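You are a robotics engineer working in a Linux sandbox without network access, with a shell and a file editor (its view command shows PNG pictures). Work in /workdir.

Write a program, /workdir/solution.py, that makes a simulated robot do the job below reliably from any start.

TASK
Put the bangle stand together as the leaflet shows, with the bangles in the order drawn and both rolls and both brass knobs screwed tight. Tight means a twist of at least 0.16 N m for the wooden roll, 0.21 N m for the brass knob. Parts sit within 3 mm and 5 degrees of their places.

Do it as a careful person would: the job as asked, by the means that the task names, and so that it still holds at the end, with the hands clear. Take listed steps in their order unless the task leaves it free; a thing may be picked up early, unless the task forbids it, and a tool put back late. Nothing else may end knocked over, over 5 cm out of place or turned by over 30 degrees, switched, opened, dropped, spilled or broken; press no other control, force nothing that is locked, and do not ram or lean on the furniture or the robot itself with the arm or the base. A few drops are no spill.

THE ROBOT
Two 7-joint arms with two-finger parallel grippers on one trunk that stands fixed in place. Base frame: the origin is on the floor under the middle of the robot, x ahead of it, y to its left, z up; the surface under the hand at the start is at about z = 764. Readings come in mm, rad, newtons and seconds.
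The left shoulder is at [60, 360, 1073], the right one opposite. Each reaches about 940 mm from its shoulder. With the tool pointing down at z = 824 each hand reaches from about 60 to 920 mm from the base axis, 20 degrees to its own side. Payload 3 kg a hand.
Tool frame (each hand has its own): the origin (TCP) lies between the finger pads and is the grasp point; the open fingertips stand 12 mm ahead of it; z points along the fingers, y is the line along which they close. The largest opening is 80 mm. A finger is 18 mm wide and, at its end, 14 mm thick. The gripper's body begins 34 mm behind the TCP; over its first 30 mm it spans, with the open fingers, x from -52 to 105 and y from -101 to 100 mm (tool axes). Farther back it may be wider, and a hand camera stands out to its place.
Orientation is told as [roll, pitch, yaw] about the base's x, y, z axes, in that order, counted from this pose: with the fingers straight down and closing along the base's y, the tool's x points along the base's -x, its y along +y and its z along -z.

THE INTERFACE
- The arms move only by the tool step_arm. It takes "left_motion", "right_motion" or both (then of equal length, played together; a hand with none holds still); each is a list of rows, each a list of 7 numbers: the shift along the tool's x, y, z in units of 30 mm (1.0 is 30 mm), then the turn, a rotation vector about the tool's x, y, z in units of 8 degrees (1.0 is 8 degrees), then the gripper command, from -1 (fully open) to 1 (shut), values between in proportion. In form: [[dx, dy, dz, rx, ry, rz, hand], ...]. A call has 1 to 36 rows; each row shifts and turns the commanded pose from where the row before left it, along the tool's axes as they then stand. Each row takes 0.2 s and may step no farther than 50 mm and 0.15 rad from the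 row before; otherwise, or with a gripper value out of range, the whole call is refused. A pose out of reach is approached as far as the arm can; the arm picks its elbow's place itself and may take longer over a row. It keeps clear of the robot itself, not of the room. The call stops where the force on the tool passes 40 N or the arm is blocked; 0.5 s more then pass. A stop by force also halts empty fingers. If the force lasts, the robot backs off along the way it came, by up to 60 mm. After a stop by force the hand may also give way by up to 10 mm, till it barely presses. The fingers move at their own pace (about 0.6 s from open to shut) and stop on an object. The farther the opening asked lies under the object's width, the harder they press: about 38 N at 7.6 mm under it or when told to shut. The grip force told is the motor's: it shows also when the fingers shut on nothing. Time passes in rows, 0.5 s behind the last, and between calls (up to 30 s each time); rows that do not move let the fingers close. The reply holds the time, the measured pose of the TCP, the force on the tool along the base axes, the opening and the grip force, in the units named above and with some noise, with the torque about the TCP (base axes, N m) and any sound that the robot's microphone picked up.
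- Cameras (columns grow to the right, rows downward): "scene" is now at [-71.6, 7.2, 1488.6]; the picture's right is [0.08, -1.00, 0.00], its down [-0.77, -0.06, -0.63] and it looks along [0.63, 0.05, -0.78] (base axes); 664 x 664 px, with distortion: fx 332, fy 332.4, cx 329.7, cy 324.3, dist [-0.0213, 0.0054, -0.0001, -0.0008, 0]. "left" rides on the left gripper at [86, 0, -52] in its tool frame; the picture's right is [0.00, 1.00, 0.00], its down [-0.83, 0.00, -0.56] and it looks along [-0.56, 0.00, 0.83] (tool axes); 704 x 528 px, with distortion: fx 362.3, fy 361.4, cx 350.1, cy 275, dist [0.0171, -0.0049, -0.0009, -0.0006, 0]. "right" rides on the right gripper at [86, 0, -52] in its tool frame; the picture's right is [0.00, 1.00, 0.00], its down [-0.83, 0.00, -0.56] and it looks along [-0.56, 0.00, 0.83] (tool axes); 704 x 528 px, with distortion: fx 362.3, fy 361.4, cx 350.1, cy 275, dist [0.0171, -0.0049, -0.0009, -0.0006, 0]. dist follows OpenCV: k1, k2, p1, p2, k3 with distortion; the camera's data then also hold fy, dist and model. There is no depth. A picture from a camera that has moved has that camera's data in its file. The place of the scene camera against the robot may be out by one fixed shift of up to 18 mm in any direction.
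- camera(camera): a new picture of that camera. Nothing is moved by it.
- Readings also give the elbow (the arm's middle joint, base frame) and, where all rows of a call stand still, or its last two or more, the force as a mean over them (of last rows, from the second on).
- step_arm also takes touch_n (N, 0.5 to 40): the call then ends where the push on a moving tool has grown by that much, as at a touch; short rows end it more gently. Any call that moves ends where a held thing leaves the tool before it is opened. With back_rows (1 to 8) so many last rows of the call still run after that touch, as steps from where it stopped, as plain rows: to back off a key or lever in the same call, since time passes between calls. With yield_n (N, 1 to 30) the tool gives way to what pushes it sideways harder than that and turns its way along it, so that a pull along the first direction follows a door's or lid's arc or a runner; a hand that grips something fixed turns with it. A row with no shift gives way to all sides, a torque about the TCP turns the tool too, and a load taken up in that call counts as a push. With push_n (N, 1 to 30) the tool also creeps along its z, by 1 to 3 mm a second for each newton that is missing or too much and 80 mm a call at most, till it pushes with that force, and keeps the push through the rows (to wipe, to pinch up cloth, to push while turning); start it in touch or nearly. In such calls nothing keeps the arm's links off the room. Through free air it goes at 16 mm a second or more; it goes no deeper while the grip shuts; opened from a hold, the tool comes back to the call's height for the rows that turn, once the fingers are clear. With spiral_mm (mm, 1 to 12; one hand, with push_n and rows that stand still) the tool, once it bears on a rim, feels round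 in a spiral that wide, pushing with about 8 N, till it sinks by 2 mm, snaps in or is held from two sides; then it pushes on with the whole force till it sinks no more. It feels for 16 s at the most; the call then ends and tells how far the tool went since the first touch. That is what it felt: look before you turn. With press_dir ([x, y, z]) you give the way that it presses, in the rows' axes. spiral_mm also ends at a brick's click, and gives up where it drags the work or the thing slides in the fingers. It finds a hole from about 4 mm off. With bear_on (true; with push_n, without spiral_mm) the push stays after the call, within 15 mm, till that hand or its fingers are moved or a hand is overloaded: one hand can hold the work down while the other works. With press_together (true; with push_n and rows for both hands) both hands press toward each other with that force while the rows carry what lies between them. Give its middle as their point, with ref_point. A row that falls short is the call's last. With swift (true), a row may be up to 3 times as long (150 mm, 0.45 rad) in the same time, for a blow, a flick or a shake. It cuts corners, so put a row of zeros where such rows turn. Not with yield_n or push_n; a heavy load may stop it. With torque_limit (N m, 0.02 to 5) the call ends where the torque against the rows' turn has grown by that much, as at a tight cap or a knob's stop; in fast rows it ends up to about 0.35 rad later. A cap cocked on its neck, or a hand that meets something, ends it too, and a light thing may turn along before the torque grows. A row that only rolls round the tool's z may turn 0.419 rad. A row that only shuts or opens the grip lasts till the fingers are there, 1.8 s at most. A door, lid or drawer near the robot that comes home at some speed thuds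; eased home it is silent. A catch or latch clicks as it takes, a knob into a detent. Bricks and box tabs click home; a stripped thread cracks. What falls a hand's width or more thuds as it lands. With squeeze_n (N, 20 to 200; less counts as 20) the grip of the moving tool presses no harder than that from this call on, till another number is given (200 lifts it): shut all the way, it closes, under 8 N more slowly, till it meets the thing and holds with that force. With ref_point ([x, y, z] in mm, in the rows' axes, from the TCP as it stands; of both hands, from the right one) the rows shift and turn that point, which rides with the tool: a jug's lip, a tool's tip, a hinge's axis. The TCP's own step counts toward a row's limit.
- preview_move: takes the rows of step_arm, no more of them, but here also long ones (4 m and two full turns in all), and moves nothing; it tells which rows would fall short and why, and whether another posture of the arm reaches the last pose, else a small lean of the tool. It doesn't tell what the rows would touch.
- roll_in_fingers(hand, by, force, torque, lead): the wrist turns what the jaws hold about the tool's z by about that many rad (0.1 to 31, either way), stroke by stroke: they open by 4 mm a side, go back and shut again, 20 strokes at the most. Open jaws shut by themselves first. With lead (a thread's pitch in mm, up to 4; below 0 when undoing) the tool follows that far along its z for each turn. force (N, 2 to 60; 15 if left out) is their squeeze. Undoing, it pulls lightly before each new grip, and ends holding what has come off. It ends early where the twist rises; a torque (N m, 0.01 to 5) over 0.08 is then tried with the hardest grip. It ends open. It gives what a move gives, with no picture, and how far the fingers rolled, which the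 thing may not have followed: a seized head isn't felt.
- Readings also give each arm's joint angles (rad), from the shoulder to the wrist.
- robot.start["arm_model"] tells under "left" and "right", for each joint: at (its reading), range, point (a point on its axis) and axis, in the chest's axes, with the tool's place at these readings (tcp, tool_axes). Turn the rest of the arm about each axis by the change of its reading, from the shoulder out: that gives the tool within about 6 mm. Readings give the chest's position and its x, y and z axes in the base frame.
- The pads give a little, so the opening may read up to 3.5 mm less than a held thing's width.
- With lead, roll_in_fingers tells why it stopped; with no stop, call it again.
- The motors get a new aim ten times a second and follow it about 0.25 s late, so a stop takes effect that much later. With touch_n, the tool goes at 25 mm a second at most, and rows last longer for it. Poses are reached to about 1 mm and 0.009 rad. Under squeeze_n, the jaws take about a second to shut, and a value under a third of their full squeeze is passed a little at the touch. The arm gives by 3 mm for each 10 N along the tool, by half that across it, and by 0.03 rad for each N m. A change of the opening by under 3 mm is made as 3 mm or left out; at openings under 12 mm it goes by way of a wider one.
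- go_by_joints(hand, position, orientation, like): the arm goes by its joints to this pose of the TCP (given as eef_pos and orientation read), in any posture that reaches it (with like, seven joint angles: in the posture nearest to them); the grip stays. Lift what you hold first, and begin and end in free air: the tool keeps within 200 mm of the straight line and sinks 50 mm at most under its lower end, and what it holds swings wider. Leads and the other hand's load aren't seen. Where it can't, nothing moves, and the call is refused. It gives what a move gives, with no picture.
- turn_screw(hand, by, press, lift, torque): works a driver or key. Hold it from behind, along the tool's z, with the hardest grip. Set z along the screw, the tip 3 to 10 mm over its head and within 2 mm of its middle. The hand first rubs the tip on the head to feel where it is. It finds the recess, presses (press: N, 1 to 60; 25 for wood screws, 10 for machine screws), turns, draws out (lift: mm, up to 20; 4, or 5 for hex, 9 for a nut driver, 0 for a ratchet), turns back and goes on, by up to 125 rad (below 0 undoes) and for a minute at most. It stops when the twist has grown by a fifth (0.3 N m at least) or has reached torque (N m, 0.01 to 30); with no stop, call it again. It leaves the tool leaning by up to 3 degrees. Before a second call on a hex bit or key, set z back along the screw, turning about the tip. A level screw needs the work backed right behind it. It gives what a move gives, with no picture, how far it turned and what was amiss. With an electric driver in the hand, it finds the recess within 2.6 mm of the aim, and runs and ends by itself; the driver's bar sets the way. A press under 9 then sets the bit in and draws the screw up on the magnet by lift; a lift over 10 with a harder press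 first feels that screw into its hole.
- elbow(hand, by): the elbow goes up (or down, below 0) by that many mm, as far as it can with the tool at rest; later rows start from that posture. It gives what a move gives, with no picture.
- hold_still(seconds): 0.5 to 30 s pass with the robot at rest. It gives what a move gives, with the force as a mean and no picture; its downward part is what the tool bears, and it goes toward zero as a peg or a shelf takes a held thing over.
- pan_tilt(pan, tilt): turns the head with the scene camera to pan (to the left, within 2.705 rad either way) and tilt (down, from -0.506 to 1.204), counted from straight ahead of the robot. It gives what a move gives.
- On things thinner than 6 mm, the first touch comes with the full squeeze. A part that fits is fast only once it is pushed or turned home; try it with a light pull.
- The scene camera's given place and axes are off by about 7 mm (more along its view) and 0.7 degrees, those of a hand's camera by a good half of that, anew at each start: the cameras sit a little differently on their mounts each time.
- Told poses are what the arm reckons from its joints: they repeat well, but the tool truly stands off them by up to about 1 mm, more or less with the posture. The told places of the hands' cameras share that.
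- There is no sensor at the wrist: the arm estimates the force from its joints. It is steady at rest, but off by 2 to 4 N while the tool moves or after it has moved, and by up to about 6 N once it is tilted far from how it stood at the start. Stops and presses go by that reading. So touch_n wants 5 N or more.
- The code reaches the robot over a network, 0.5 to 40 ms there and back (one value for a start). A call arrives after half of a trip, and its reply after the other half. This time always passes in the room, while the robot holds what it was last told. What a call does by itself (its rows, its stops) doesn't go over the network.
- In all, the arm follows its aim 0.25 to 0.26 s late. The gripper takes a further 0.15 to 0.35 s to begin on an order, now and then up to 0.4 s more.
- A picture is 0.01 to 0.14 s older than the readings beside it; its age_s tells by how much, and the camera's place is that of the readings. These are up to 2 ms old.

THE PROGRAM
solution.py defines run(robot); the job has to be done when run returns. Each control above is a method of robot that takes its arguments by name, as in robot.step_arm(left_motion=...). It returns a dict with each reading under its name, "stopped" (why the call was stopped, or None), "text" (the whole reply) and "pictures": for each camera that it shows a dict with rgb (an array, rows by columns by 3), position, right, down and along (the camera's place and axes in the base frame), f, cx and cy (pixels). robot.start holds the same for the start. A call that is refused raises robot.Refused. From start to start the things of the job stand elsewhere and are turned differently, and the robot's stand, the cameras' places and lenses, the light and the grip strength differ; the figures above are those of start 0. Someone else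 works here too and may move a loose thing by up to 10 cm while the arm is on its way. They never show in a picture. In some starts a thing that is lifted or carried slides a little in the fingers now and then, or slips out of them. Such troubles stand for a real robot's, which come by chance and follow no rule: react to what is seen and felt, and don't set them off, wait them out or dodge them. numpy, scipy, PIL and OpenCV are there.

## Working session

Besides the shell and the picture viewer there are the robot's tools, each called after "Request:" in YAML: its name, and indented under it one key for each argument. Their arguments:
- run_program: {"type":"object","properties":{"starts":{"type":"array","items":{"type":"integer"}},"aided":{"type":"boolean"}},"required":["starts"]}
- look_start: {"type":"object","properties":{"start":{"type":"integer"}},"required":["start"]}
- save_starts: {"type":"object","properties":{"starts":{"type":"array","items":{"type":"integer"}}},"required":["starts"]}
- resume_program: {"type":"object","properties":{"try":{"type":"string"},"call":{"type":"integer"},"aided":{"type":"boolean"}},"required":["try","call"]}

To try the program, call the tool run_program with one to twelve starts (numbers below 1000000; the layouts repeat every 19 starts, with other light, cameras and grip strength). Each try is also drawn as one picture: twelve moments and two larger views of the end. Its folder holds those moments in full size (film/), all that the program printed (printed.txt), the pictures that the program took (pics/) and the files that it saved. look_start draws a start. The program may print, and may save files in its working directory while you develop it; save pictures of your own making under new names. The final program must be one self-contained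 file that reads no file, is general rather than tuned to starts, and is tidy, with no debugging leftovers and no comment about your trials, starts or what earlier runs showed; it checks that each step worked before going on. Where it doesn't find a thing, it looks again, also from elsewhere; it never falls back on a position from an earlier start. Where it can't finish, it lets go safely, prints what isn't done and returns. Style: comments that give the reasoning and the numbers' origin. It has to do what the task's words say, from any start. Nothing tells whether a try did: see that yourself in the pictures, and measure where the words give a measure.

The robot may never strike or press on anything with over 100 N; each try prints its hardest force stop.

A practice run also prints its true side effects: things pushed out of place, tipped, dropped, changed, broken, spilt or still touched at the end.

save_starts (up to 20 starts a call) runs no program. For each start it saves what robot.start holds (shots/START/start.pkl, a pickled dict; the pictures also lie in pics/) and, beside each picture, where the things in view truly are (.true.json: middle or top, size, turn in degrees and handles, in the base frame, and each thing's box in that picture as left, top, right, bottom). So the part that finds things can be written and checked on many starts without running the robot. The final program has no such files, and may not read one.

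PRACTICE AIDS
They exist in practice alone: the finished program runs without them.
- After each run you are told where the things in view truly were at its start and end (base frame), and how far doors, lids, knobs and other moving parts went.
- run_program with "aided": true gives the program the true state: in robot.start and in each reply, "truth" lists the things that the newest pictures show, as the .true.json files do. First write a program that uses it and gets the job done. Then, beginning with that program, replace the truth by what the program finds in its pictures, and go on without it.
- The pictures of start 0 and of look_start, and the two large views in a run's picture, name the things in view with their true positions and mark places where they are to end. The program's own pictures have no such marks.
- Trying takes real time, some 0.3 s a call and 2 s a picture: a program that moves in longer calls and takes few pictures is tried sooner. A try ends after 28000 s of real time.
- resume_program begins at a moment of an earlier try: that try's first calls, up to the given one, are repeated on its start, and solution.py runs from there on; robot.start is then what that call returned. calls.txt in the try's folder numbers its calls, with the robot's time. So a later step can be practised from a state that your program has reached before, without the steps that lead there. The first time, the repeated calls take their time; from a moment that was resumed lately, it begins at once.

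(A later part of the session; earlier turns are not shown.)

Request:
run_program:
  starts: [18,37,56,75]
  aided: true

```text
start 18: the program ran to its end; ended at 85 s after 71 calls; force stops 0; side effects: none; picture: runs/006_start18/film.png
truly, at the start (base frame, mm): bangle stand base middle [545.0, 20.0, 789.0], turned -90.0 degrees; top bar middle [696.0, -12.0, 779.0], turned 60.0 degrees; red bangle middle [560.0, -160.0, 780.0], turned -90.0 degrees; yellow bangle middle [470.0, 295.0, 780.0], turned -90.0 degrees; green bangle middle [500.0, -295.0, 780.0], turned 144.0 degrees; blue bangle middle [560.0, 200.0, 780.0], turned -90.0 degrees; white bangle middle [404.0, -294.0, 779.0], turned -24.0 degrees; purple bangle middle [565.0, 295.0, 780.0], turned -90.0 degrees; wooden roll middle [655.0, 185.0, 817.0], turned -90.0 degrees; wooden roll middle [718.0, -194.0, 794.0], turned -46.0 degrees; brass knob middle [655.0, 270.0, 783.0], turned -90.0 degrees; brass knob middle [655.0, -230.0, 783.0], turned -90.0 degrees; bangle stand kit board middle [580.0, 20.0, 768.0], turned -90.0 degrees; bangle stand leaflet middle [897.0, 130.0, 897.0], turned -84.0 degrees; rubber mallet middle [660.0, -450.0, 793.0], turned 6.0 degrees
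truly, at the end (base frame, mm): bangle stand base middle [504.0, 40.0, 789.0], turned -136.0 degrees; top bar middle [696.0, -12.0, 779.0], turned 60.0 degrees; red bangle middle [560.0, -160.0, 780.0], turned -90.0 degrees; yellow bangle middle [470.0, 295.0, 780.0], turned -90.0 degrees; green bangle middle [500.0, -295.0, 780.0], turned 144.0 degrees; blue bangle middle [560.0, 200.0, 780.0], turned -90.0 degrees; white bangle middle [404.0, -294.0, 779.0], turned -24.0 degrees; purple bangle middle [565.0, 295.0, 780.0], turned -90.0 degrees; wooden roll middle [546.0, 80.0, 841.0], turned -169.0 degrees; wooden roll middle [710.0, -201.0, 794.0], turned -135.0 degrees; brass knob middle [655.0, 270.0, 783.0], turned -90.0 degrees; brass knob middle [655.0, -230.0, 783.0], turned -90.0 degrees; bangle stand kit board middle [580.0, 20.0, 768.0], turned -90.0 degrees; right tool box catch middle [638.0, -627.0, 896.0], turned to 0.0 degrees (shut 0.0, open 100.0); yellow t-shirt middle [376.0, -628.0, 775.0], its own corners (two of the hem, then the upper outer ends) [[486.0, -600.0, 777.0], [485.0, -675.0, 772.0], [406.0, -694.0, 773.0], [406.0, -564.0, 775.0]], the middle of its top edge [488.0, -623.0, 773.0], 29% lying open; bangle stand leaflet middle [897.0, 130.0, 897.0], turned -84.0 degrees
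truly, parts that move: right tool box catch turns from 0 (shut) to 100 (open) degrees: 0 at the start, 0 to 0 on the way, 0 at the end

start 37: the program ran to its end; ended at 139 s after 123 calls; force stops 0; side effects: none; picture: runs/006_start37/film.png
truly, at the start (base frame, mm): bangle stand base middle [545.0, 20.0, 789.0], turned -90.0 degrees; top bar middle [696.0, -12.0, 779.0], turned 60.0 degrees; red bangle middle [560.0, -160.0, 780.0], turned -90.0 degrees; yellow bangle middle [470.0, 295.0, 780.0], turned -90.0 degrees; green bangle middle [500.0, -295.0, 780.0], turned 144.0 degrees; blue bangle middle [560.0, 200.0, 780.0], turned -90.0 degrees; white bangle middle [404.0, -294.0, 779.0], turned -24.0 degrees; purple bangle middle [565.0, 295.0, 780.0], turned -90.0 degrees; wooden roll middle [655.0, 185.0, 817.0], turned -90.0 degrees; wooden roll middle [718.0, -194.0, 794.0], turned -46.0 degrees; brass knob middle [655.0, 270.0, 783.0], turned -90.0 degrees; brass knob middle [655.0, -230.0, 783.0], turned -90.0 degrees; rubber mallet middle [660.0, -450.0, 793.0], turned 6.0 degrees; bangle stand kit board middle [580.0, 20.0, 768.0], turned -90.0 degrees; right tool box catch middle [638.0, -627.0, 896.0], turned to 0.0 degrees (shut 0.0, open 100.0); bangle stand leaflet middle [897.0, 130.0, 897.0], turned -84.0 degrees
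truly, at the end (base frame, mm): bangle stand base middle [550.0, 23.0, 789.0], turned -92.0 degrees; top bar middle [697.0, -12.0, 779.0], turned 60.0 degrees; red bangle middle [561.0, -160.0, 780.0], turned -90.0 degrees; yellow bangle middle [471.0, 295.0, 780.0], turned -90.0 degrees; green bangle middle [501.0, -295.0, 780.0], turned 144.0 degrees; blue bangle middle [561.0, 200.0, 780.0], turned -90.0 degrees; white bangle middle [404.0, -294.0, 779.0], turned -24.0 degrees; purple bangle middle [566.0, 295.0, 780.0], turned -90.0 degrees; wooden roll middle [552.0, 81.0, 840.0], turned -49.0 degrees; wooden roll middle [711.0, -201.0, 794.0], turned -135.0 degrees; brass knob middle [656.0, 270.0, 783.0], turned -90.0 degrees; brass knob middle [656.0, -230.0, 783.0], turned -90.0 degrees; bangle stand kit board middle [581.0, 20.0, 768.0], turned -90.0 degrees; right tool box catch middle [638.0, -627.0, 896.0], turned to 0.0 degrees (shut 0.0, open 100.0); yellow t-shirt middle [376.0, -628.0, 775.0], its own corners (two of the hem, then the upper outer ends) [[486.0, -600.0, 777.0], [485.0, -675.0, 772.0], [406.0, -694.0, 773.0], [406.0, -564.0, 775.0]], the middle of its top edge [488.0, -623.0, 773.0], 29% lying open; bangle stand leaflet middle [897.0, 130.0, 897.0], turned -84.0 degrees
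truly, parts that move: right tool box catch turns from 0 (shut) to 100 (open) degrees: 0 at the start, 0 to 0 on the way, 0 at the end

start 56: the program ran to its end; ended at 84 s after 52 calls; force stops 0; side effects: none; picture: runs/006_start56/film.png
truly, at the start (base frame, mm): bangle stand base middle [545.0, 20.0, 789.0], turned -90.0 degrees; top bar middle [696.0, -12.0, 779.0], turned 60.0 degrees; red bangle middle [560.0, -160.0, 780.0], turned -90.0 degrees; yellow bangle middle [470.0, 295.0, 780.0], turned -90.0 degrees; green bangle middle [500.0, -295.0, 780.0], turned 144.0 degrees; blue bangle middle [560.0, 200.0, 780.0], turned -90.0 degrees; white bangle middle [404.0, -294.0, 779.0], turned -24.0 degrees; purple bangle middle [565.0, 295.0, 780.0], turned -90.0 degrees; wooden roll middle [655.0, 185.0, 817.0], turned -90.0 degrees; wooden roll middle [718.0, -194.0, 794.0], turned -46.0 degrees; brass knob middle [655.0, 270.0, 783.0], turned -90.0 degrees; brass knob middle [655.0, -230.0, 783.0], turned -90.0 degrees; rubber mallet middle [660.0, -450.0, 793.0], turned 6.0 degrees; right tool box catch middle [638.0, -627.0, 896.0], turned to 0.0 degrees (shut 0.0, open 100.0); bangle stand kit board middle [580.0, 20.0, 768.0], turned -90.0 degrees; bangle stand leaflet middle [897.0, 130.0, 897.0], turned -84.0 degrees
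truly, at the end (base frame, mm): bangle stand base middle [545.0, 21.0, 789.0], turned -91.0 degrees; top bar middle [696.0, -12.0, 779.0], turned 60.0 degrees; red bangle middle [560.0, -160.0, 780.0], turned -90.0 degrees; yellow bangle middle [470.0, 295.0, 780.0], turned -90.0 degrees; green bangle middle [500.0, -295.0, 780.0], turned 144.0 degrees; blue bangle middle [560.0, 200.0, 780.0], turned -90.0 degrees; white bangle middle [404.0, -294.0, 779.0], turned -24.0 degrees; purple bangle middle [565.0, 295.0, 780.0], turned -90.0 degrees; wooden roll middle [546.0, 79.0, 840.0], turned -156.0 degrees; wooden roll middle [710.0, -201.0, 794.0], turned -135.0 degrees; brass knob middle [655.0, 270.0, 783.0], turned -90.0 degrees; brass knob middle [655.0, -230.0, 783.0], turned -90.0 degrees; bangle stand kit board middle [580.0, 20.0, 768.0], turned -90.0 degrees; right tool box catch middle [638.0, -627.0, 896.0], turned to 0.0 degrees (shut 0.0, open 100.0); yellow t-shirt middle [376.0, -628.0, 775.0], its own corners (two of the hem, then the upper outer ends) [[486.0, -600.0, 777.0], [485.0, -675.0, 772.0], [406.0, -694.0, 773.0], [406.0, -564.0, 775.0]], the middle of its top edge [488.0, -623.0, 773.0], 29% lying open; bangle stand leaflet middle [897.0, 130.0, 897.0], turned -84.0 degrees
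truly, parts that move: right tool box catch turns from 0 (shut) to 100 (open) degrees: 0 at the start, 0 to 0 on the way, 0 at the end

start 75: the program ran to its end; ended at 65 s after 63 calls; force stops 0; side effects: none; picture: runs/006_start75/film.png
truly, at the start (base frame, mm): bangle stand base middle [545.0, 20.0, 789.0], turned -90.0 degrees; top bar middle [696.0, -12.0, 779.0], turned 60.0 degrees; red bangle middle [560.0, -160.0, 780.0], turned -90.0 degrees; yellow bangle middle [470.0, 295.0, 780.0], turned -90.0 degrees; green bangle middle [500.0, -295.0, 780.0], turned 144.0 degrees; blue bangle middle [560.0, 200.0, 780.0], turned -90.0 degrees; white bangle middle [404.0, -294.0, 779.0], turned -24.0 degrees; purple bangle middle [565.0, 295.0, 780.0], turned -90.0 degrees; wooden roll middle [655.0, 185.0, 817.0], turned -90.0 degrees; wooden roll middle [718.0, -193.0, 794.0], turned -46.0 degrees; brass knob middle [655.0, 270.0, 783.0], turned -90.0 degrees; brass knob middle [655.0, -230.0, 783.0], turned -90.0 degrees; bangle stand kit board middle [580.0, 20.0, 768.0], turned -90.0 degrees; rubber mallet middle [660.0, -450.0, 793.0], turned 6.0 degrees; right tool box catch middle [638.0, -627.0, 896.0], turned to 0.0 degrees (shut 0.0, open 100.0); bangle stand leaflet middle [897.0, 130.0, 897.0], turned -84.0 degrees
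truly, at the end (base frame, mm): bangle stand base middle [544.0, 21.0, 789.0], turned -90.0 degrees; top bar middle [696.0, -12.0, 779.0], turned 60.0 degrees; red bangle middle [560.0, -160.0, 780.0], turned -90.0 degrees; yellow bangle middle [544.0, 79.0, 828.0], turned -90.0 degrees; green bangle middle [500.0, -295.0, 780.0], turned 144.0 degrees; blue bangle middle [543.0, 73.0, 800.0], turned -90.0 degrees; white bangle middle [404.0, -294.0, 779.0], turned -24.0 degrees; purple bangle middle [545.0, 80.0, 814.0], turned -90.0 degrees; wooden roll middle [544.0, 79.0, 843.0], turned -91.0 degrees; wooden roll middle [726.0, -185.0, 794.0], turned 45.0 degrees; brass knob middle [655.0, 270.0, 783.0], turned -90.0 degrees; brass knob middle [655.0, -230.0, 783.0], turned -90.0 degrees; bangle stand kit board middle [580.0, 20.0, 768.0], turned -90.0 degrees; right tool box catch middle [638.0, -627.0, 896.0], turned to 0.0 degrees (shut 0.0, open 100.0); yellow t-shirt middle [377.0, -627.0, 775.0], its own corners (two of the hem, then the upper outer ends) [[486.0, -600.0, 777.0], [485.0, -675.0, 772.0], [406.0, -694.0, 773.0], [406.0, -564.0, 775.0]], the middle of its top edge [488.0, -623.0, 773.0], 29% lying open; bangle stand leaflet middle [897.0, 130.0, 897.0], turned -84.0 degrees
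truly, parts that move: right tool box catch turns from 0 (shut) to 100 (open) degrees: 0 at the start, 0 to 0 on the way, 0 at the end
```

```bash
cd /workdir/runs; cat > ../dev/sq.py <<'EOF'
import sys,re
for l in open(sys.argv[1]):
    l=l.rstrip()
    if 'TRUE' in l:
        if 'roll' in l and ' 90 [' in l: continue
        print(' |',re.sub(r'\.0|TRUE|bangle stand |wooden |,','',l).strip(),end=''); continue
    m=re.search(r't=(\S+) p=\[(.*?)\] o=\[(.*?)\] F=\[(.*?)\] T=\[(.*?)\] gap=(\S+) gf=(\S+) stop=(.*)',l)
    if m:
        rest=m.group(8); q=re.search(r', (-?[\d.]+)\]$',rest)
        st=re.sub(r'\[[-\d., ]*\]$','',rest).replace('None','').replace('[]','').replace('stopped in ','').replace('(left hand)','').strip()
        print('\n'+l[:m.start()]+m.group(1),'p',m.group(2).replace(',',''),'F',m.group(4).replace(',',''),'Tz',m.group(5).split(',')[2].strip(),'g',m.group(6),m.group(7),'q7',q.group(1) if q else '',st[:int(sys.argv[2]) if len(sys.argv)>2 else 40],end='')
    else: print('\n'+l,end='')
print()
EOF
python3 ../dev/sq.py 006_start18/log.txt; python3 ../dev/sq.py 006_start75/log.txt
```

```text
/workdir/runs/006_start18
VAR 0
7.5 p 655.2 184.4 836.4 F 0.5 0.1 0.7 Tz -0.1 g 41.1 28.8 q7  
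13.1 p 545.7 80.4 863.5 F 2.2 0.5 1.7 Tz 0.04 g 40.9 28.1 q7  row 7 : the force on the tool changed by | base [545 22 789] -90 0 [773 805] | roll [545 80 843] -86 0 [798 887]
8.6 14.9 p 545.9 80.3 863.5 F -0.7 2.5 10.3 Tz 0.01 g 40.9 28.4 q7 0.579  | base [545 22 789] -90 0 [773 805] | roll [545 80 843] -86 0 [798 887]
5.6 16.5 p 545.8 80.4 863.5 F 2.1 1.1 1.5 Tz 0.03 g 53.9 0.0 q7 0.579  | base [545 22 789] -90 0 [773 805] | roll [545 80 843] -86 0 [798 887]
2.1 17.9 p 545.1 80.6 859.6 F 0.9 1.1 0.1 Tz -0.05 g 53.9 0.1 q7 1.805 
6.6 19.8 p 545.6 80.7 859.7 F -0.2 1.5 -0.4 Tz 0.01 g 41.2 17.3 q7 1.801 
6.2 21.0 p 545.5 79.8 859.3 F -0.8 2.8 0.6 Tz 0.11 g 41.4 17.2 q7 1.152 row 3 : the torque grew by the amount as
total 0.649 | base [545 22 789] -90 0 [773 805] | roll [545 80 843] -126 0 [798 887]
3.5 22.3 p 545.6 79.8 858.6 F 0.5 1.3 1.4 Tz 0.13 g 54.3 0.0 q7 1.152 
2.6 23.2 p 545.7 80.0 858.7 F -0.2 0.9 1.1 Tz 0.03 g 54.3 0.1 q7 1.848 
5.9 24.8 p 545.7 80.1 858.6 F 0.1 1.0 0.9 Tz 0.03 g 41.4 19.5 q7 1.847 
30.3 29.5 p 545.9 79.2 857.8 F 0.1 1.8 -0.3 Tz 0.1 g 41.4 19.5 q7 -2.995 
total 5.4910000000000005 | base [504 39 789] -136 0 [773 805] | roll [546 79 842] -70 0 [797 886]
4.9 30.8 p 545.8 79.9 858.0 F 1.1 1.7 -0.7 Tz 0.03 g 54.4 0.1 q7 -3.002 
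4.9 33.9 p 545.2 79.5 857.2 F -1.4 2.1 0.1 Tz 0.02 g 54.4 0.0 q7 1.473 
5.3 35.4 p 545.6 79.6 857.6 F 1.1 0.1 -0.2 Tz -0.08 g 40.9 19.1 q7 1.468 
5.6 36.3 p 545.4 79.6 857.5 F -0.2 0.2 0.3 Tz 0.12 g 40.9 19.7 q7 1.356 row 2 : the torque grew by the amount as
total 5.603000000000001 | base [504 40 789] -136 0 [773 805] | roll [546 80 842] -77 0 [797 886]
3.7 37.5 p 545.5 79.5 856.7 F 0.8 1.6 1.0 Tz 0.11 g 53.9 0.0 q7 1.354 
1.5 38.5 p 545.6 80.0 856.7 F 1.0 2.4 0.1 Tz 0.01 g 53.9 0.0 q7 1.854 
5.1 39.8 p 545.5 79.8 856.7 F 0.6 2.6 0.2 Tz -0.01 g 41.4 20.0 q7 1.852 
6.7 40.9 p 545.6 79.7 856.6 F -0.1 1.7 -0.1 Tz -0.04 g 41.4 19.5 q7 1.421 row 3 : the torque grew by the amount as
total 6.034000000000001 | base [504 39 789] -136 0 [773 805] | roll [546 80 842] -104 0 [797 886]
seat
5.2 42.0 p 545.6 79.7 856.6 F 0.6 1.5 0.0 Tz -0.04 g 41.4 18.8 q7 1.419 
3.9 43.2 p 545.6 79.7 856.6 F 0.5 1.7 -0.1 Tz -0.08 g 54.4 0.0 q7 1.419 
1.8 44.3 p 545.6 79.7 856.6 F 0.5 1.8 0.0 Tz -0.07 g 54.4 0.3 q7 1.419  | base [504 39 789] -136 0 [773 805] | roll [546 80 842] -104 0 [797 886]
1.8 45.5 p 545.1 79.9 856.5 F 0.9 1.2 0.1 Tz -0.01 g 54.4 0.1 q7 0.565 
TQ 0.15
6.5 47.2 p 545.2 79.7 856.6 F -0.7 1.0 0.1 Tz -0.14 g 40.8 29.0 q7 0.572 
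5.6 48.1 p 545.2 79.7 856.6 F -0.9 1.0 0.1 Tz -0.14 g 40.8 28.4 q7 0.574 
7.5 49.5 p 545.2 79.7 856.6 F 0.6 1.0 -0.2 Tz -0.01 g 40.8 29.1 q7 0.517 row 4 : the torque grew by the amount as
6.3 50.7 p 545.2 79.7 856.6 F 0.6 1.0 -0.2 Tz -0.01 g 40.8 28.9 q7 0.517  | base [504 40 789] -136 0 [773 805] | roll [546 80 842] -107 0 [797 886]
4.4 51.9 p 545.2 79.8 856.6 F 0.7 1.1 -0.2 Tz -0.01 g 53.9 0.0 q7 0.517 
2.0 53.0 p 545.2 79.8 856.6 F 0.8 1.1 -0.2 Tz -0.02 g 53.9 0.0 q7 0.517  | base [504 40 789] -136 0 [773 805] | roll [546 80 842] -107 0 [797 886]
TQ 0.2
6.9 54.5 p 545.2 79.7 856.6 F 0.6 1.0 -0.2 Tz -0.02 g 40.8 29.0 q7 0.517 
4.0 55.4 p 545.2 79.7 856.6 F 0.6 1.1 -0.2 Tz -0.04 g 40.8 29.0 q7 0.517 
30.1 62.0 p 545.2 79.9 856.6 F 1.7 1.1 -0.1 Tz 0.0 g 40.8 28.3 q7 0.188 
5.1 63.1 p 545.2 79.9 856.6 F 1.5 1.7 -0.2 Tz -0.01 g 40.8 28.9 q7 0.188  | base [504 40 789] -136 0 [773 805] | roll [546 80 841] -128 0 [797 886]
2.8 64.1 p 545.2 80.0 856.7 F 1.3 1.2 -0.4 Tz -0.02 g 53.9 0.0 q7 0.183 
1.5 65.2 p 545.2 79.9 856.7 F 1.3 1.2 -0.2 Tz -0.02 g 53.9 0.0 q7 0.183  | base [504 40 789] -136 0 [773 805] | roll [546 80 841] -128 0 [797 886]
TQ 0.3
4.9 67.0 p 545.2 79.9 856.7 F 1.2 1.3 -0.2 Tz -0.02 g 40.8 29.1 q7 0.183 
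3.9 67.9 p 545.2 80.0 856.7 F 1.3 1.2 -0.1 Tz -0.03 g 40.8 29.2 q7 0.183 
20.2 72.0 p 545.3 80.0 856.6 F 0.2 1.2 -0.1 Tz -0.03 g 40.8 28.3 q7 -0.143 
4.6 73.2 p 545.3 80.0 856.6 F 0.5 1.3 -0.2 Tz -0.06 g 40.8 28.9 q7 -0.143  | base [504 40 789] -136 0 [773 805] | roll [546 80 841] -148 0 [797 886]
3.8 74.4 p 545.2 80.4 856.6 F 0.5 1.5 -0.2 Tz -0.07 g 53.9 0.0 q7 -0.143 
1.4 75.5 p 545.2 80.3 856.6 F 0.4 1.3 -0.2 Tz -0.06 g 53.9 0.1 q7 -0.143  | base [504 40 789] -136 0 [773 805] | roll [546 80 841] -148 0 [797 886]
TQ 0.4
3.4 76.7 p 545.2 80.3 856.6 F 0.3 1.4 -0.2 Tz -0.06 g 40.8 29.2 q7 -0.143 
5.0 77.7 p 545.2 80.3 856.6 F 0.4 1.5 -0.2 Tz -0.06 g 40.8 29.2 q7 -0.143 
17.3 81.8 p 545.3 80.4 856.5 F 0.8 0.9 0.2 Tz 0.03 g 40.8 29.3 q7 -0.48 
6.6 82.9 p 545.3 80.3 856.5 F 1.1 1.7 0.2 Tz 0.03 g 40.8 29.2 q7 -0.48  | base [504 40 789] -136 0 [773 805] | roll [546 80 841] -169 0 [797 886]
3.9 84.1 p 545.3 80.4 856.6 F 1.4 1.7 0.2 Tz 0.04 g 53.9 0.0 q7 -0.48 
1.9 85.3 p 545.3 80.3 856.6 F 1.4 1.8 0.2 Tz 0.04 g 53.9 0.1 q7 -0.48  | base [504 40 789] -136 0 [773 805] | roll [546 80 841] -169 0 [797 886]

/workdir/runs/006_start75
VAR 3
7.5 p 655.6 184.5 835.8 F 0.5 1.5 -0.5 Tz 0.08 g 41.1 30.3 q7  
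12.5 p 545.0 80.8 867.9 F -0.2 -0.3 -1.0 Tz -0.07 g 41.1 30.3 q7  row 3 : the force on the tool changed by | base [545 20 789] -90 0 [773 805] | roll [544 81 849] -90 0 [805 894]
8.0 14.2 p 544.8 80.5 861.2 F -3.0 0.9 8.8 Tz 0.25 g 41.1 30.2 q7 0.578  | base [544 22 789] -90 0 [773 805] | roll [544 80 843] -90 0 [798 887]
4.6 15.8 p 544.7 80.6 861.2 F 0.6 -0.5 -0.3 Tz 0.24 g 54.1 0.1 q7 0.578  | base [544 22 789] -90 0 [773 805] | roll [544 80 843] -90 0 [798 887]
23.0 p 559.9 199.9 786.9 F -0.4 -0.2 0.2 Tz 0.05 g 59.5 17.9 q7   | blue bangle [560 200 923] -90 0 [916 930] | blue bangle [546 79 888] -90 1 [881 895] | roll [544 79 843] -91 0 [798 887]
29.8 p 544.5 79.6 852.9 F 0.1 -0.1 0.1 Tz 0.08 g 59.5 17.8 q7  row 10 : the force on the tool changed b | blue bangle [545 78 848] -90 0 [841 855] | roll [544 79 843] -91 0 [798 887]
32.4 p 543.6 78.5 855.0 F -0.3 2.0 -0.3 Tz -0.07 g 71.5 0.0 q7   | base [544 21 789] -90 0 [773 805] | red bangle [560 -160 780] -90 0 [773 787] | yellow bangle [470 295 780] -90 0 [773 787] | green bangle [500 -295 780] 144 0 [773 787] | blue bangle [543 73 800] -90 0 [793 807] | white bangle [404 -294 779] -24 15 [761 796] | purple bangle [565 295 780] -90 0 [773 787] | roll [544 79 843] -91 0 [798 887] | kit board [580 20 768] -90 0 [764 773] | leaflet [897 130 897] -84 0 [764 1029]
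40.9 p 565.0 296.3 789.0 F 0.5 1.3 -1.5 Tz 0.06 g 59.4 18.1 q7   | purple bangle [564 295 921] -90 0 [914 928] | purple bangle [545 80 885] -90 0 [878 892] | roll [544 79 843] -91 0 [798 887]
47.4 p 545.3 79.9 852.9 F 0.2 -0.3 1.7 Tz 0.08 g 59.4 17.7 q7  row 10 : the force on the tool changed b | purple bangle [545 80 846] -90 0 [839 853] | roll [544 79 843] -91 0 [798 887]
49.4 p 545.1 79.9 854.9 F -0.6 0.6 -1.2 Tz 0.01 g 72.4 0.0 q7   | base [544 21 789] -90 0 [773 805] | red bangle [560 -160 780] -90 0 [773 787] | yellow bangle [470 295 780] -90 0 [773 787] | green bangle [500 -295 780] 144 0 [773 787] | blue bangle [543 73 800] -90 0 [793 807] | white bangle [404 -294 779] -24 15 [761 796] | purple bangle [545 80 814] -90 0 [807 821] | roll [544 79 843] -91 0 [798 887] | kit board [580 20 768] -90 0 [764 773] | leaflet [897 130 897] -84 0 [764 1029]
56.8 p 469.7 294.8 791.4 F -0.6 0.3 0.2 Tz 0.02 g 59.4 17.3 q7   | yellow bangle [470 294 919] -90 1 [911 926] | yellow t-shirt [377 -627 775] None None None | yellow bangle [546 80 884] -90 0 [877 891] | roll [544 79 843] -91 0 [798 887] | yellow t-shirt [377 -627 775] None None None
63.4 p 544.2 80.2 852.9 F 0.2 0.5 0.3 Tz 0.11 g 59.4 17.9 q7  row 10 : the force on the tool changed b | yellow bangle [545 80 843] -90 0 [836 851] | roll [544 79 843] -91 0 [798 887] | yellow t-shirt [377 -627 775] None None None
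65.3 p 544.2 80.1 855.0 F -0.8 0.5 -0.6 Tz 0.0 g 72.4 0.0 q7   | base [544 21 789] -90 0 [773 805] | red bangle [560 -160 780] -90 0 [773 787] | yellow bangle [544 79 828] -90 0 [821 835] | green bangle [500 -295 780] 144 0 [773 787] | blue bangle [543 73 800] -90 0 [793 807] | white bangle [404 -294 779] -24 15 [761 796] | purple bangle [545 80 814] -90 0 [807 821] | roll [544 79 843] -91 0 [798 887] | kit board [580 20 768] -90 0 [764 773] | leaflet [897 130 897] -84 0 [764 1029]
```

```bash
cd /workdir/runs; python3 ../dev/sq.py 006_start37/log.txt 22 | sed 's/\[773 805\]//' | awk 'NR<12 || !/g 5[34]/ || /base/' | cut -c1-170; python3 ../dev/sq.py 006_start56/log.txt 400 | sed 's/\[773 805\]//'| awk 'NR<8 || /rolled/'
```

```text
/workdir/runs/006_start37
VAR 1
6.9 p 655.1 185.4 836.2 F -0.3 0.8 -0.8 Tz 0.15 g 41.2 29.5 q7  
11.9 p 547.6 79.4 867.0 F 0.1 -1.4 -0.6 Tz 0.24 g 41.2 30.0 q7  row 5 : the force on t | base [545 20 789] -90 0  | roll [547 79 848] -90 2 [803 894]
6.8 13.6 p 547.4 80.0 861.1 F -4.9 1.2 8.3 Tz 0.12 g 41.2 30.1 q7 0.592  | base [547 22 789] -90 0  | roll [547 80 843] -89 0 [798 887]
6.2 15.6 p 547.4 80.1 861.2 F -1.5 -0.2 -0.8 Tz 0.13 g 54.0 0.1 q7 0.592  | base [547 22 789] -90 0  | roll [547 80 843] -89 0 [798 887]
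2.0 16.9 p 547.1 80.3 856.4 F -1.6 -0.4 -0.7 Tz 0.03 g 54.0 0.0 q7 1.801 
3.6 18.2 p 547.2 80.3 856.4 F -0.9 -1.3 -1.3 Tz -0.06 g 41.3 17.2 q7 1.792 
3.1 18.9 p 547.2 80.3 856.4 F -1.4 -0.8 1.2 Tz -0.04 g 41.2 17.4 q7 1.792 
4.7 19.7 p 547.2 80.3 856.4 F -0.4 -1.6 -0.9 Tz 0.03 g 41.2 18.1 q7 1.677 row 2 : the torque gre
total 0.11499999999999999 | base [547 22 789] -90 0  | roll [547 80 843] -96 0 [798 887]
4.1 22.9 p 547.5 80.2 857.4 F -0.2 0.0 0.2 Tz 0.01 g 41.4 17.5 q7 1.878 
3.8 23.7 p 547.5 80.2 857.4 F -1.5 1.0 4.7 Tz 0.01 g 41.4 17.3 q7 1.878 
15.1 26.2 p 547.8 79.8 857.0 F -0.5 -1.4 0.0 Tz 0.01 g 41.4 18.4 q7 -0.007 row 7 : the torque gre
total 1.9999999999999998 | base [547 22 789] -90 0  | roll [547 80 842] 146 0 [798 887]
5.5 30.4 p 548.0 79.7 857.8 F -0.3 -0.7 -1.0 Tz 0.11 g 41.2 18.1 q7 1.754 
3.1 31.1 p 548.0 79.7 857.7 F -1.6 0.4 3.4 Tz 0.1 g 41.2 17.6 q7 1.754 
20.8 34.6 p 547.5 79.5 856.6 F -0.8 -1.0 1.0 Tz 0.06 g 41.2 17.9 q7 -3.075 
total 6.829000000000001 | base [547 22 789] -90 0  | roll [547 80 841] -157 0 [797 886]
4.7 40.3 p 547.8 79.5 857.3 F 0.0 -0.3 -1.3 Tz 0.06 g 41.2 18.1 q7 1.449 
4.5 41.0 p 547.8 79.4 857.3 F -1.5 0.7 3.2 Tz 0.05 g 41.2 17.5 q7 1.449 
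12.5 43.2 p 547.7 79.7 856.9 F -2.0 0.4 -0.2 Tz 0.03 g 41.0 17.9 q7 -0.513 row 7 : the torque gre
total 8.791 | base [547 22 789] -90 0  | roll [548 80 841] 80 0 [796 885]
seat
5.2 44.3 p 547.7 79.7 856.9 F -1.8 -0.7 -0.2 Tz 0.04 g 41.0 17.8 q7 -0.511 
2.4 46.5 p 547.7 79.7 856.9 F -1.6 -0.9 -0.2 Tz 0.04 g 54.0 0.0 q7 -0.511  | base [547 22 789] -90 0  | roll [548 80 841] 80 0 [796 885]
TQ 0.15
6.1 49.2 p 547.9 79.3 856.4 F -0.8 -0.7 -0.6 Tz 0.08 g 41.2 29.9 q7 0.415 
3.4 49.9 p 548.0 79.3 856.4 F -4.7 1.8 10.7 Tz 0.1 g 41.2 30.1 q7 0.415 
4.4 50.8 p 548.1 79.3 856.4 F -4.1 1.6 10.3 Tz 0.07 g 41.2 30.6 q7 0.415 
27.3 55.7 p 548.3 79.1 856.3 F -1.3 0.3 -0.3 Tz 0.14 g 41.2 29.7 q7 0.117 row 17 : the torque gr
4.5 56.8 p 548.3 79.1 856.3 F -1.0 0.1 -0.6 Tz 0.13 g 41.2 29.5 q7 0.117  | base [547 21 789] -90 0  | roll [548 79 841] 62 0 [796 885]
2.5 57.5 p 548.3 79.2 860.0 F 0.2 -0.3 -5.1 Tz 0.06 g 41.2 29.7 q7 0.122 
1.7 59.8 p 548.1 79.0 861.2 F -1.3 -0.4 -1.2 Tz -0.03 g 54.2 0.1 q7 0.112  | base [547 22 789] -90 0  | roll [548 80 841] 62 0 [796 885]
TQ 0.2
4.2 61.4 p 548.2 79.1 861.2 F -1.5 -0.4 -1.2 Tz -0.06 g 41.0 30.6 q7 0.112 
3.4 62.1 p 548.2 79.1 861.2 F -5.1 2.0 9.8 Tz -0.05 g 41.0 30.4 q7 0.112 
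5.3 63.0 p 548.3 79.0 861.2 F -4.8 2.0 9.6 Tz -0.05 g 41.0 29.9 q7 0.112 
8.9 65.0 p 548.4 79.0 861.2 F 0.8 -0.4 -1.5 Tz 0.05 g 41.0 29.3 q7 0.04 row 5 : the torque gre
3.9 66.1 p 548.4 79.0 861.2 F 0.6 -0.1 -1.3 Tz 0.06 g 41.0 30.2 q7 0.04  | base [547 21 789] -90 0  | roll [548 79 841] 57 0 [796 885]
2.8 66.8 p 548.3 79.0 865.0 F -0.8 -1.6 -5.1 Tz -0.05 g 41.0 29.9 q7 0.042 
2.4 69.0 p 548.9 79.1 865.7 F -0.2 -0.7 -0.7 Tz -0.15 g 54.0 0.0 q7 0.042  | base [546 23 789] -91 0  | roll [547 81 841] 57 0 [796 885]
TQ 0.3
6.7 71.0 p 548.8 79.2 865.8 F -0.7 -0.7 -0.2 Tz -0.32 g 40.6 29.5 q7 0.038 
3.3 71.7 p 548.9 79.2 865.8 F -3.9 1.4 10.6 Tz -0.34 g 40.6 29.6 q7 0.038 
3.6 72.6 p 549.0 79.1 865.8 F -3.7 1.5 10.7 Tz -0.35 g 40.6 29.5 q7 0.038 
4.1 73.8 p 548.9 79.1 865.8 F -1.9 0.6 -1.4 Tz -0.1 g 40.6 29.4 q7 0.009 row 4 : the torque gre
4.4 74.9 p 548.9 79.0 865.8 F -1.5 0.6 -2.0 Tz -0.08 g 40.6 29.9 q7 0.009  | base [546 22 789] -91 0  | roll [547 80 841] 55 0 [796 885]
3.2 75.6 p 549.5 79.1 869.4 F 0.0 -1.3 -5.0 Tz -0.34 g 40.6 29.5 q7 0.009 
1.4 77.8 p 548.8 79.0 870.7 F -0.5 -1.5 -1.7 Tz -0.22 g 53.6 0.0 q7 0.007  | base [545 24 789] -91 0  | roll [546 82 841] 55 0 [796 885]
TQ 0.4
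5.4 79.3 p 549.1 78.3 874.7 F -3.1 -1.3 8.1 Tz 0.09 g 7.4 30.1 q7 0.0 
4.1 80.0 p 549.3 78.3 874.6 F -6.7 0.8 18.9 Tz 0.09 g 7.4 30.0 q7 0.0 
4.1 80.9 p 549.3 78.2 874.6 F -6.4 0.6 18.8 Tz 0.11 g 7.4 29.8 q7 0.0 
21.3 85.0 p 548.8 76.8 874.7 F -7.0 -0.5 17.2 Tz -0.12 g 7.4 29.8 q7 -0.332 
8.9 86.1 p 548.9 76.9 874.7 F -6.5 -0.5 17.1 Tz -0.18 g 7.4 29.6 q7 -0.333  | base [545 23 789] -91 0  | roll [546 81 841] 34 0 [796 885]
4.1 86.8 p 548.9 76.9 874.8 F -3.5 -2.6 6.4 Tz -0.16 g 7.4 29.7 q7 -0.333 
1.5 89.7 p 548.9 76.9 875.0 F -1.5 0.4 -1.6 Tz -0.2 g 54.0 0.1 q7 -0.332  | base [545 23 789] -91 0  | roll [546 81 841] 34 0 [796 885]
TQ 0.6
4.6 91.2 p 548.9 76.8 874.9 F -1.4 0.4 -1.6 Tz -0.19 g 7.4 30.1 q7 -0.333 
3.3 91.9 p 549.0 76.9 874.9 F -6.8 0.1 17.2 Tz -0.16 g 7.4 29.5 q7 -0.333 
3.0 92.8 p 549.1 76.9 874.9 F -6.7 0.1 17.0 Tz -0.19 g 7.4 30.2 q7 -0.333 
23.3 99.3 p 548.5 76.3 874.7 F -6.5 -0.6 16.2 Tz 0.07 g 7.4 30.5 q7 -0.665 
4.8 100.4 p 548.6 76.3 874.7 F -6.2 -0.6 16.2 Tz 0.07 g 7.4 30.3 q7 -0.665  | base [546 23 789] -91 0  | roll [547 81 840] 13 0 [796 885]
2.9 101.1 p 548.6 76.4 874.7 F -3.2 -2.6 5.1 Tz 0.05 g 7.4 30.1 q7 -0.667 
1.3 103.9 p 548.6 76.3 874.8 F -0.9 0.4 -2.6 Tz 0.03 g 53.5 0.0 q7 -0.667  | base [546 23 789] -91 0  | roll [547 81 841] 13 0 [796 885]
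TQ 0.8
3.6 105.3 p 548.6 76.3 874.8 F -0.8 0.3 -2.6 Tz 0.03 g 7.4 29.9 q7 -0.668 
3.6 106.0 p 548.7 76.4 874.7 F -6.1 0.0 16.2 Tz 0.07 g 7.4 30.6 q7 -0.667 
3.4 106.9 p 548.8 76.4 874.7 F -5.7 0.0 16.2 Tz 0.06 g 7.4 30.2 q7 -0.667 
19.2 111.0 p 548.0 76.3 874.4 F -9.0 -0.1 19.8 Tz 0.03 g 7.4 29.3 q7 -0.998 
4.6 112.1 p 548.2 76.3 874.4 F -8.3 -0.1 19.5 Tz 0.01 g 7.4 30.2 q7 -0.998  | base [547 23 789] -91 0  | roll [549 81 840] -8 0 [796 885]
2.7 112.8 p 548.3 76.4 874.4 F -5.3 -2.3 8.7 Tz 0.0 g 7.4 30.0 q7 -1.0 
1.1 115.6 p 548.2 76.4 874.5 F -0.5 -0.7 -0.3 Tz -0.04 g 54.3 0.1 q7 -0.998  | base [547 23 789] -91 0  | roll [549 81 840] -8 0 [796 885]
TQ 1.1
3.2 117.1 p 548.2 76.4 874.5 F -0.3 -0.5 -0.2 Tz -0.04 g 7.4 29.9 q7 -0.998 
3.3 117.8 p 548.5 76.4 874.4 F -9.0 -0.1 19.8 Tz 0.01 g 7.4 30.1 q7 -1.0 
3.4 118.7 p 548.6 76.6 874.5 F -7.9 -0.2 19.7 Tz -0.02 g 7.4 30.0 q7 -1.0 
16.9 122.8 p 548.0 77.2 874.1 F -8.3 0.4 19.1 Tz 0.15 g 7.4 29.9 q7 -1.333 
4.4 123.9 p 548.2 77.2 874.1 F -7.6 0.3 18.8 Tz 0.13 g 7.4 30.5 q7 -1.333  | base [548 23 789] -92 0  | roll [550 81 840] -29 0 [796 885]
3.4 124.7 p 548.5 77.3 874.1 F -4.3 -1.8 7.9 Tz 0.1 g 7.4 30.1 q7 -1.335 
1.1 127.5 p 548.5 77.4 874.3 F 0.0 -0.1 -0.5 Tz 0.15 g 54.2 0.1 q7 -1.333  | base [549 24 789] -92 0  | roll [550 82 840] -29 0 [796 885]
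TQ 1.5
2.8 128.8 p 548.5 77.4 874.3 F 0.1 0.0 -0.5 Tz 0.13 g 7.4 30.4 q7 -1.333 
2.8 129.5 p 548.7 77.2 874.5 F -6.3 2.2 19.8 Tz 0.2 g 7.4 29.6 q7 -1.332 
3.0 130.4 p 548.8 77.2 874.5 F -5.7 1.7 19.2 Tz 0.17 g 7.4 29.8 q7 -1.332 
15.7 134.5 p 548.5 78.2 874.2 F -7.9 1.5 19.6 Tz 0.11 g 7.4 30.0 q7 -1.655 
5.3 135.6 p 548.7 78.1 874.2 F -7.2 1.3 19.4 Tz 0.06 g 7.4 29.6 q7 -1.655  | base [550 23 789] -92 0  | roll [552 81 840] -50 0 [796 885]
3.9 136.3 p 548.7 78.2 874.2 F -1.5 -1.5 7.4 Tz 0.05 g 7.4 30.5 q7 -1.656 
1.7 139.2 p 548.6 78.2 874.3 F 0.7 -1.0 -1.9 Tz 0.05 g 54.5 0.1 q7 -1.655  | base [550 23 789] -92 0  | roll [552 81 840] -49 0 [796 885]

/workdir/runs/006_start56
VAR 2
7.4 p 655.2 185.1 835.7 F 0.7 1.4 0.1 Tz -0.14 g 41.3 26.5 q7  
12.5 p 545.7 83.2 867.6 F 0.8 0.6 -1.1 Tz -0.08 g 41.3 26.9 q7  row 5 : the force on the tool changed by as much as was asked; the c | base [545 20 789] -90 0  | roll [545 83 850] -90 0 [805 894]
34.7 20.0 p 546.1 78.8 860.7 F -0.2 -0.1 0.3 Tz 0.07 g 41.3 27.0 q7 0.611 row 3 : it sank and bears again, or is held from two sides; the comm ['the left tool went since the first touch: [0.7, -4.2, -6.9]'] | base [546 21 789] -89 0  | roll [546 79 843] -90 0 [798 887]
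4.0 21.1 p 546.1 78.8 860.7 F 0.1 0.0 -0.2 Tz 0.08 g 54.1 0.1 q7 0.611  | base [546 21 789] -89 0  | roll [546 79 843] -90 0 [798 887]
63.6 p 546.7 79.2 856.4 F 1.1 -0.3 -0.3 Tz -0.23 g 63.4 0.0 q7  ['fingers rolled: 0.803', 'strokes: 1'] | base [545 21 789] -91 0  | roll [546 79 840] -19 0 [796 885]
70.6 p 546.2 79.1 856.3 F 0.6 0.4 -0.2 Tz -0.03 g 63.4 0.1 q7  ['fingers rolled: 0.803', 'strokes: 1'] | base [545 21 789] -91 0  | roll [546 79 840] -65 0 [796 885]
77.5 p 546.1 79.1 856.1 F -0.1 -0.5 0.6 Tz -0.1 g 63.4 0.0 q7  ['fingers rolled: 0.803', 'strokes: 1'] | base [545 21 789] -91 0  | roll [546 79 840] -111 0 [796 885]
84.2 p 546.0 79.2 855.9 F 0.5 1.1 -0.5 Tz -0.11 g 63.0 0.0 q7  ['fingers rolled: 0.803', 'strokes: 1'] | base [545 21 789] -91 0  | roll [546 79 840] -156 0 [795 884]
```

```bash
cd /workdir
cd dev; cat > lib1.py <<'EOF'
import numpy as np, cv2, pickle, time, os, re
from scipy.spatial.transform import Rotation as Rot
R0=np.diag([-1.,1.,-1.])
LOG=open('log.txt','w')
def log(*a): print(*a,file=LOG,flush=True)
def rot(ax,deg):
    ax=np.array(ax,float) if not isinstance(ax,str) else np.eye(3)['xyz'.index(ax)]
    return Rot.from_rotvec(ax/np.linalg.norm(ax)*np.radians(deg)).as_matrix()
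def down(yaw=0,pitch=0): return rot('z',yaw)@rot('y',pitch)@R0
def brief(r,h):
    extra=[l for l in r['text'].split('\n') if not any(l.startswith(k) for k in ('left_','right_','chest','head','time_s','left joints','right joints','stopped'))]
    return f"t={r['time_s']} p={r[h+'_eef_pos']} o={r[h+'_orientation']} F={r[h+'_wrist_force']} T={r[h+'_torque']} gap={r[h+'_finger_gap']} gf={r[h+'_gripper_force']} stop={str(r['stopped'])[:190]} {extra} {r[h+'_joint angles']}"
def things(r,name): return [t for t in r['truth'] if t['name']==name]
def show(r,*names):
    for t in r.get('truth') or []:
        if any(t['name'].endswith(n) for n in names): log('   TRUE',t['name'],t['centre'],t.get('yaw'),t.get('tilt'),t.get('foot_top_z'),*[(k,v) for k,v in t.items() if k not in('name','centre','yaw','tilt','foot_top_z','size')])
def variant(): return int(re.search(r'start(\d+)',os.getcwd()).group(1))//19%4
class Arm:
    def __init__(s,robot,h):
        s.r=robot; s.h=h; s.last=robot.start; s.g=-1; s.cp,s.cR=s.pose()
    def pose(s):
        return np.array(s.last[s.h+'_eef_pos']),Rot.from_euler('xyz',s.last[s.h+'_orientation']).as_matrix()@R0
    def q(s): return np.array(s.last[s.h+'_joint angles'])
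    def sync(s): s.cp,s.cR=s.pose()
    def rows(s,rs,say=False,**k):
        t=time.time()
        for q in rs:
            s.cp=s.cp+s.cR@np.array(q[:3])*30; s.cR=s.cR@Rot.from_rotvec(np.radians(np.array(q[3:6])*8.)).as_matrix()
        r=s.last=s.r.step_arm(**{s.h+'_motion':[[float(x) for x in q] for q in rs]},**k)
        if r['stopped'] or 'push_n' in k: s.sync()
        if say or r['stopped']: log(round(time.time()-t,1),brief(r,s.h))
        return r
    def move(s,p,R=None,step=45,ang=0.14,**k):
        R=s.cR if R is None else R; p=np.array(p,float)
        rv=Rot.from_matrix(s.cR.T@R).as_rotvec()
        n=int(max(1,np.ceil(np.linalg.norm(p-s.cp)/step),np.ceil(np.linalg.norm(rv)/ang)))
        rs=[[*((s.cR@Rot.from_rotvec(rv*i/n).as_matrix()).T@(p-s.cp)/n/30),*(np.degrees(rv/n)/8),s.g] for i in range(n)]
        while rs:
            r=s.rows(rs[:36],**k); rs=rs[36:]
            if r['stopped']: break
        return r
    def hand(s,gap,n=1,**k):
        s.g=1-gap/40
        return s.rows([[0,0,0,0,0,0,s.g]]*n,**k)
    def still(s,n=2,**k): return s.rows([[0,0,0,0,0,0,s.g]]*n,**k)
    def turn(s,a,per=0.41,**k):
        n=int(np.ceil(abs(a)/per)); return s.rows([[0,0,0,0,0,np.degrees(a/n)/8,s.g]]*n,**k)
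    def pic(s,name=None):
        r=s.r.camera(camera=s.h)
        if name: pickle.dump(dict(pic=r['pictures'][s.h],truth=r.get('truth'),last={k:v for k,v in s.last.items() if k!='pictures'}),open(name+'.pkl','wb'))
        return r
EOF
cat > ex6.py <<'EOF'
def run(robot):
    L=Arm(robot,'left'); Rr=Arm(robot,'right'); var=variant(); log('VAR',var)
    base=np.array(things(robot.start,'bangle stand base')[0]['centre'])
    if var>=2:
        Rr.move([450,-400,1000],down())
        c=np.array(things(robot.start,'yellow bangle')[0]['centre'])
        L.move([*c[:2],850],down()); L.pic()
        tg=np.array([490.,200])
        for i in range(32):
            deep=[1.5,7.5][i%2]; opn=[64,80][(i//2)%2]
            L.hand(76); L.move([*c[:2],785+deep])
            if var==2: L.hand(0,squeeze_n=20)
            else: L.hand(58,2)
            L.move([*tg,785+deep+(44-deep)]); r=L.still(); t0=things(r,'yellow bangle')
            if not t0: t0=things(L.pic(),'yellow bangle')
            gf=r['left_gripper_force']
            r=L.hand(opn); t1=things(r,'yellow bangle')
            if not t1 or t1[0]['centre'][2]>785: t1=things(L.pic(),'yellow bangle'); log('pic')
            c=np.array(t1[0]['centre']); log(deep,opn,gf,t0[0]['centre'],t0[0]['tilt'],c[:2]-t0[0]['centre'][:2])
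            L.move([*c[:2],L.cp[2]])
        return
    roll=np.array([t for t in things(robot.start,'wooden roll') if t['tilt']==0][0]['centre'])
    L.move([*roll[:2],920],down()); L.hand(70); L.move([*roll[:2],834],step=20); L.hand(0,squeeze_n=30); L.move([*roll[:2],900])
    st=base[:2]+[0,60]
    L.move([*st,900]); L.move([*st,869]); L.move([*st,850],step=2,touch_n=5); L.still(4,push_n=10,say=True)
    L.hand(54,say=True); L.sync(); r=L.pic(); show(r,'roll','base')
    roll=np.array([t for t in things(r,'wooden roll') if t['tilt']==0][0]['centre'])
    L.move([*roll[:2],856])
    hp=base[:2]+[-25,-98]; RH=down(90,30)
    Rr.g=1; Rr.move([*hp,900]+np.array([0,-40,0]),RH); Rr.move([*hp,815]); Rr.move([*hp,795],step=3,touch_n=5); Rr.still(3,push_n=15,bear_on=True,say=True)
    robot.camera(camera='scene')
    def tr(): 
        r=L.last
        show(r,'roll','base')
    L.turn(-np.radians(70)); L.pic()
    for i in range(4):
        L.hand(0,squeeze_n=20); L.turn(5.3,say=True); tr(); L.hand(54); L.move(L.cp-[0,0,1.05]); L.turn(-5.3,say=True); log('hold',L.last['right_wrist_force'])
    if var==0:
        for i in range(3):
            r=L.last=robot.roll_in_fingers(hand='left',by=6,force=15,torque=0.3,lead=1.25); log(brief(r,'left')); tr()
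            if r['stopped']: break
        for tq in (0.3,0.5,0.8,1.2,2):
            r=L.last=robot.roll_in_fingers(hand='left',by=1.5,force=15,torque=tq,lead=1.25); log(tq,brief(r,'left')); tr()
    else:
        L.hand(0,squeeze_n=200)
        for i in range(14):
            L.turn(0.2,0.1,say=True); tr()
        for i in range(24):
            L.turn(0.1,0.1,say=True); tr()
        L.hand(54,say=True); tr()
    L.pic(); robot.camera(camera='scene')
EOF
cat lib1.py ex6.py > ../solution.py
```

```text
(no output)
```

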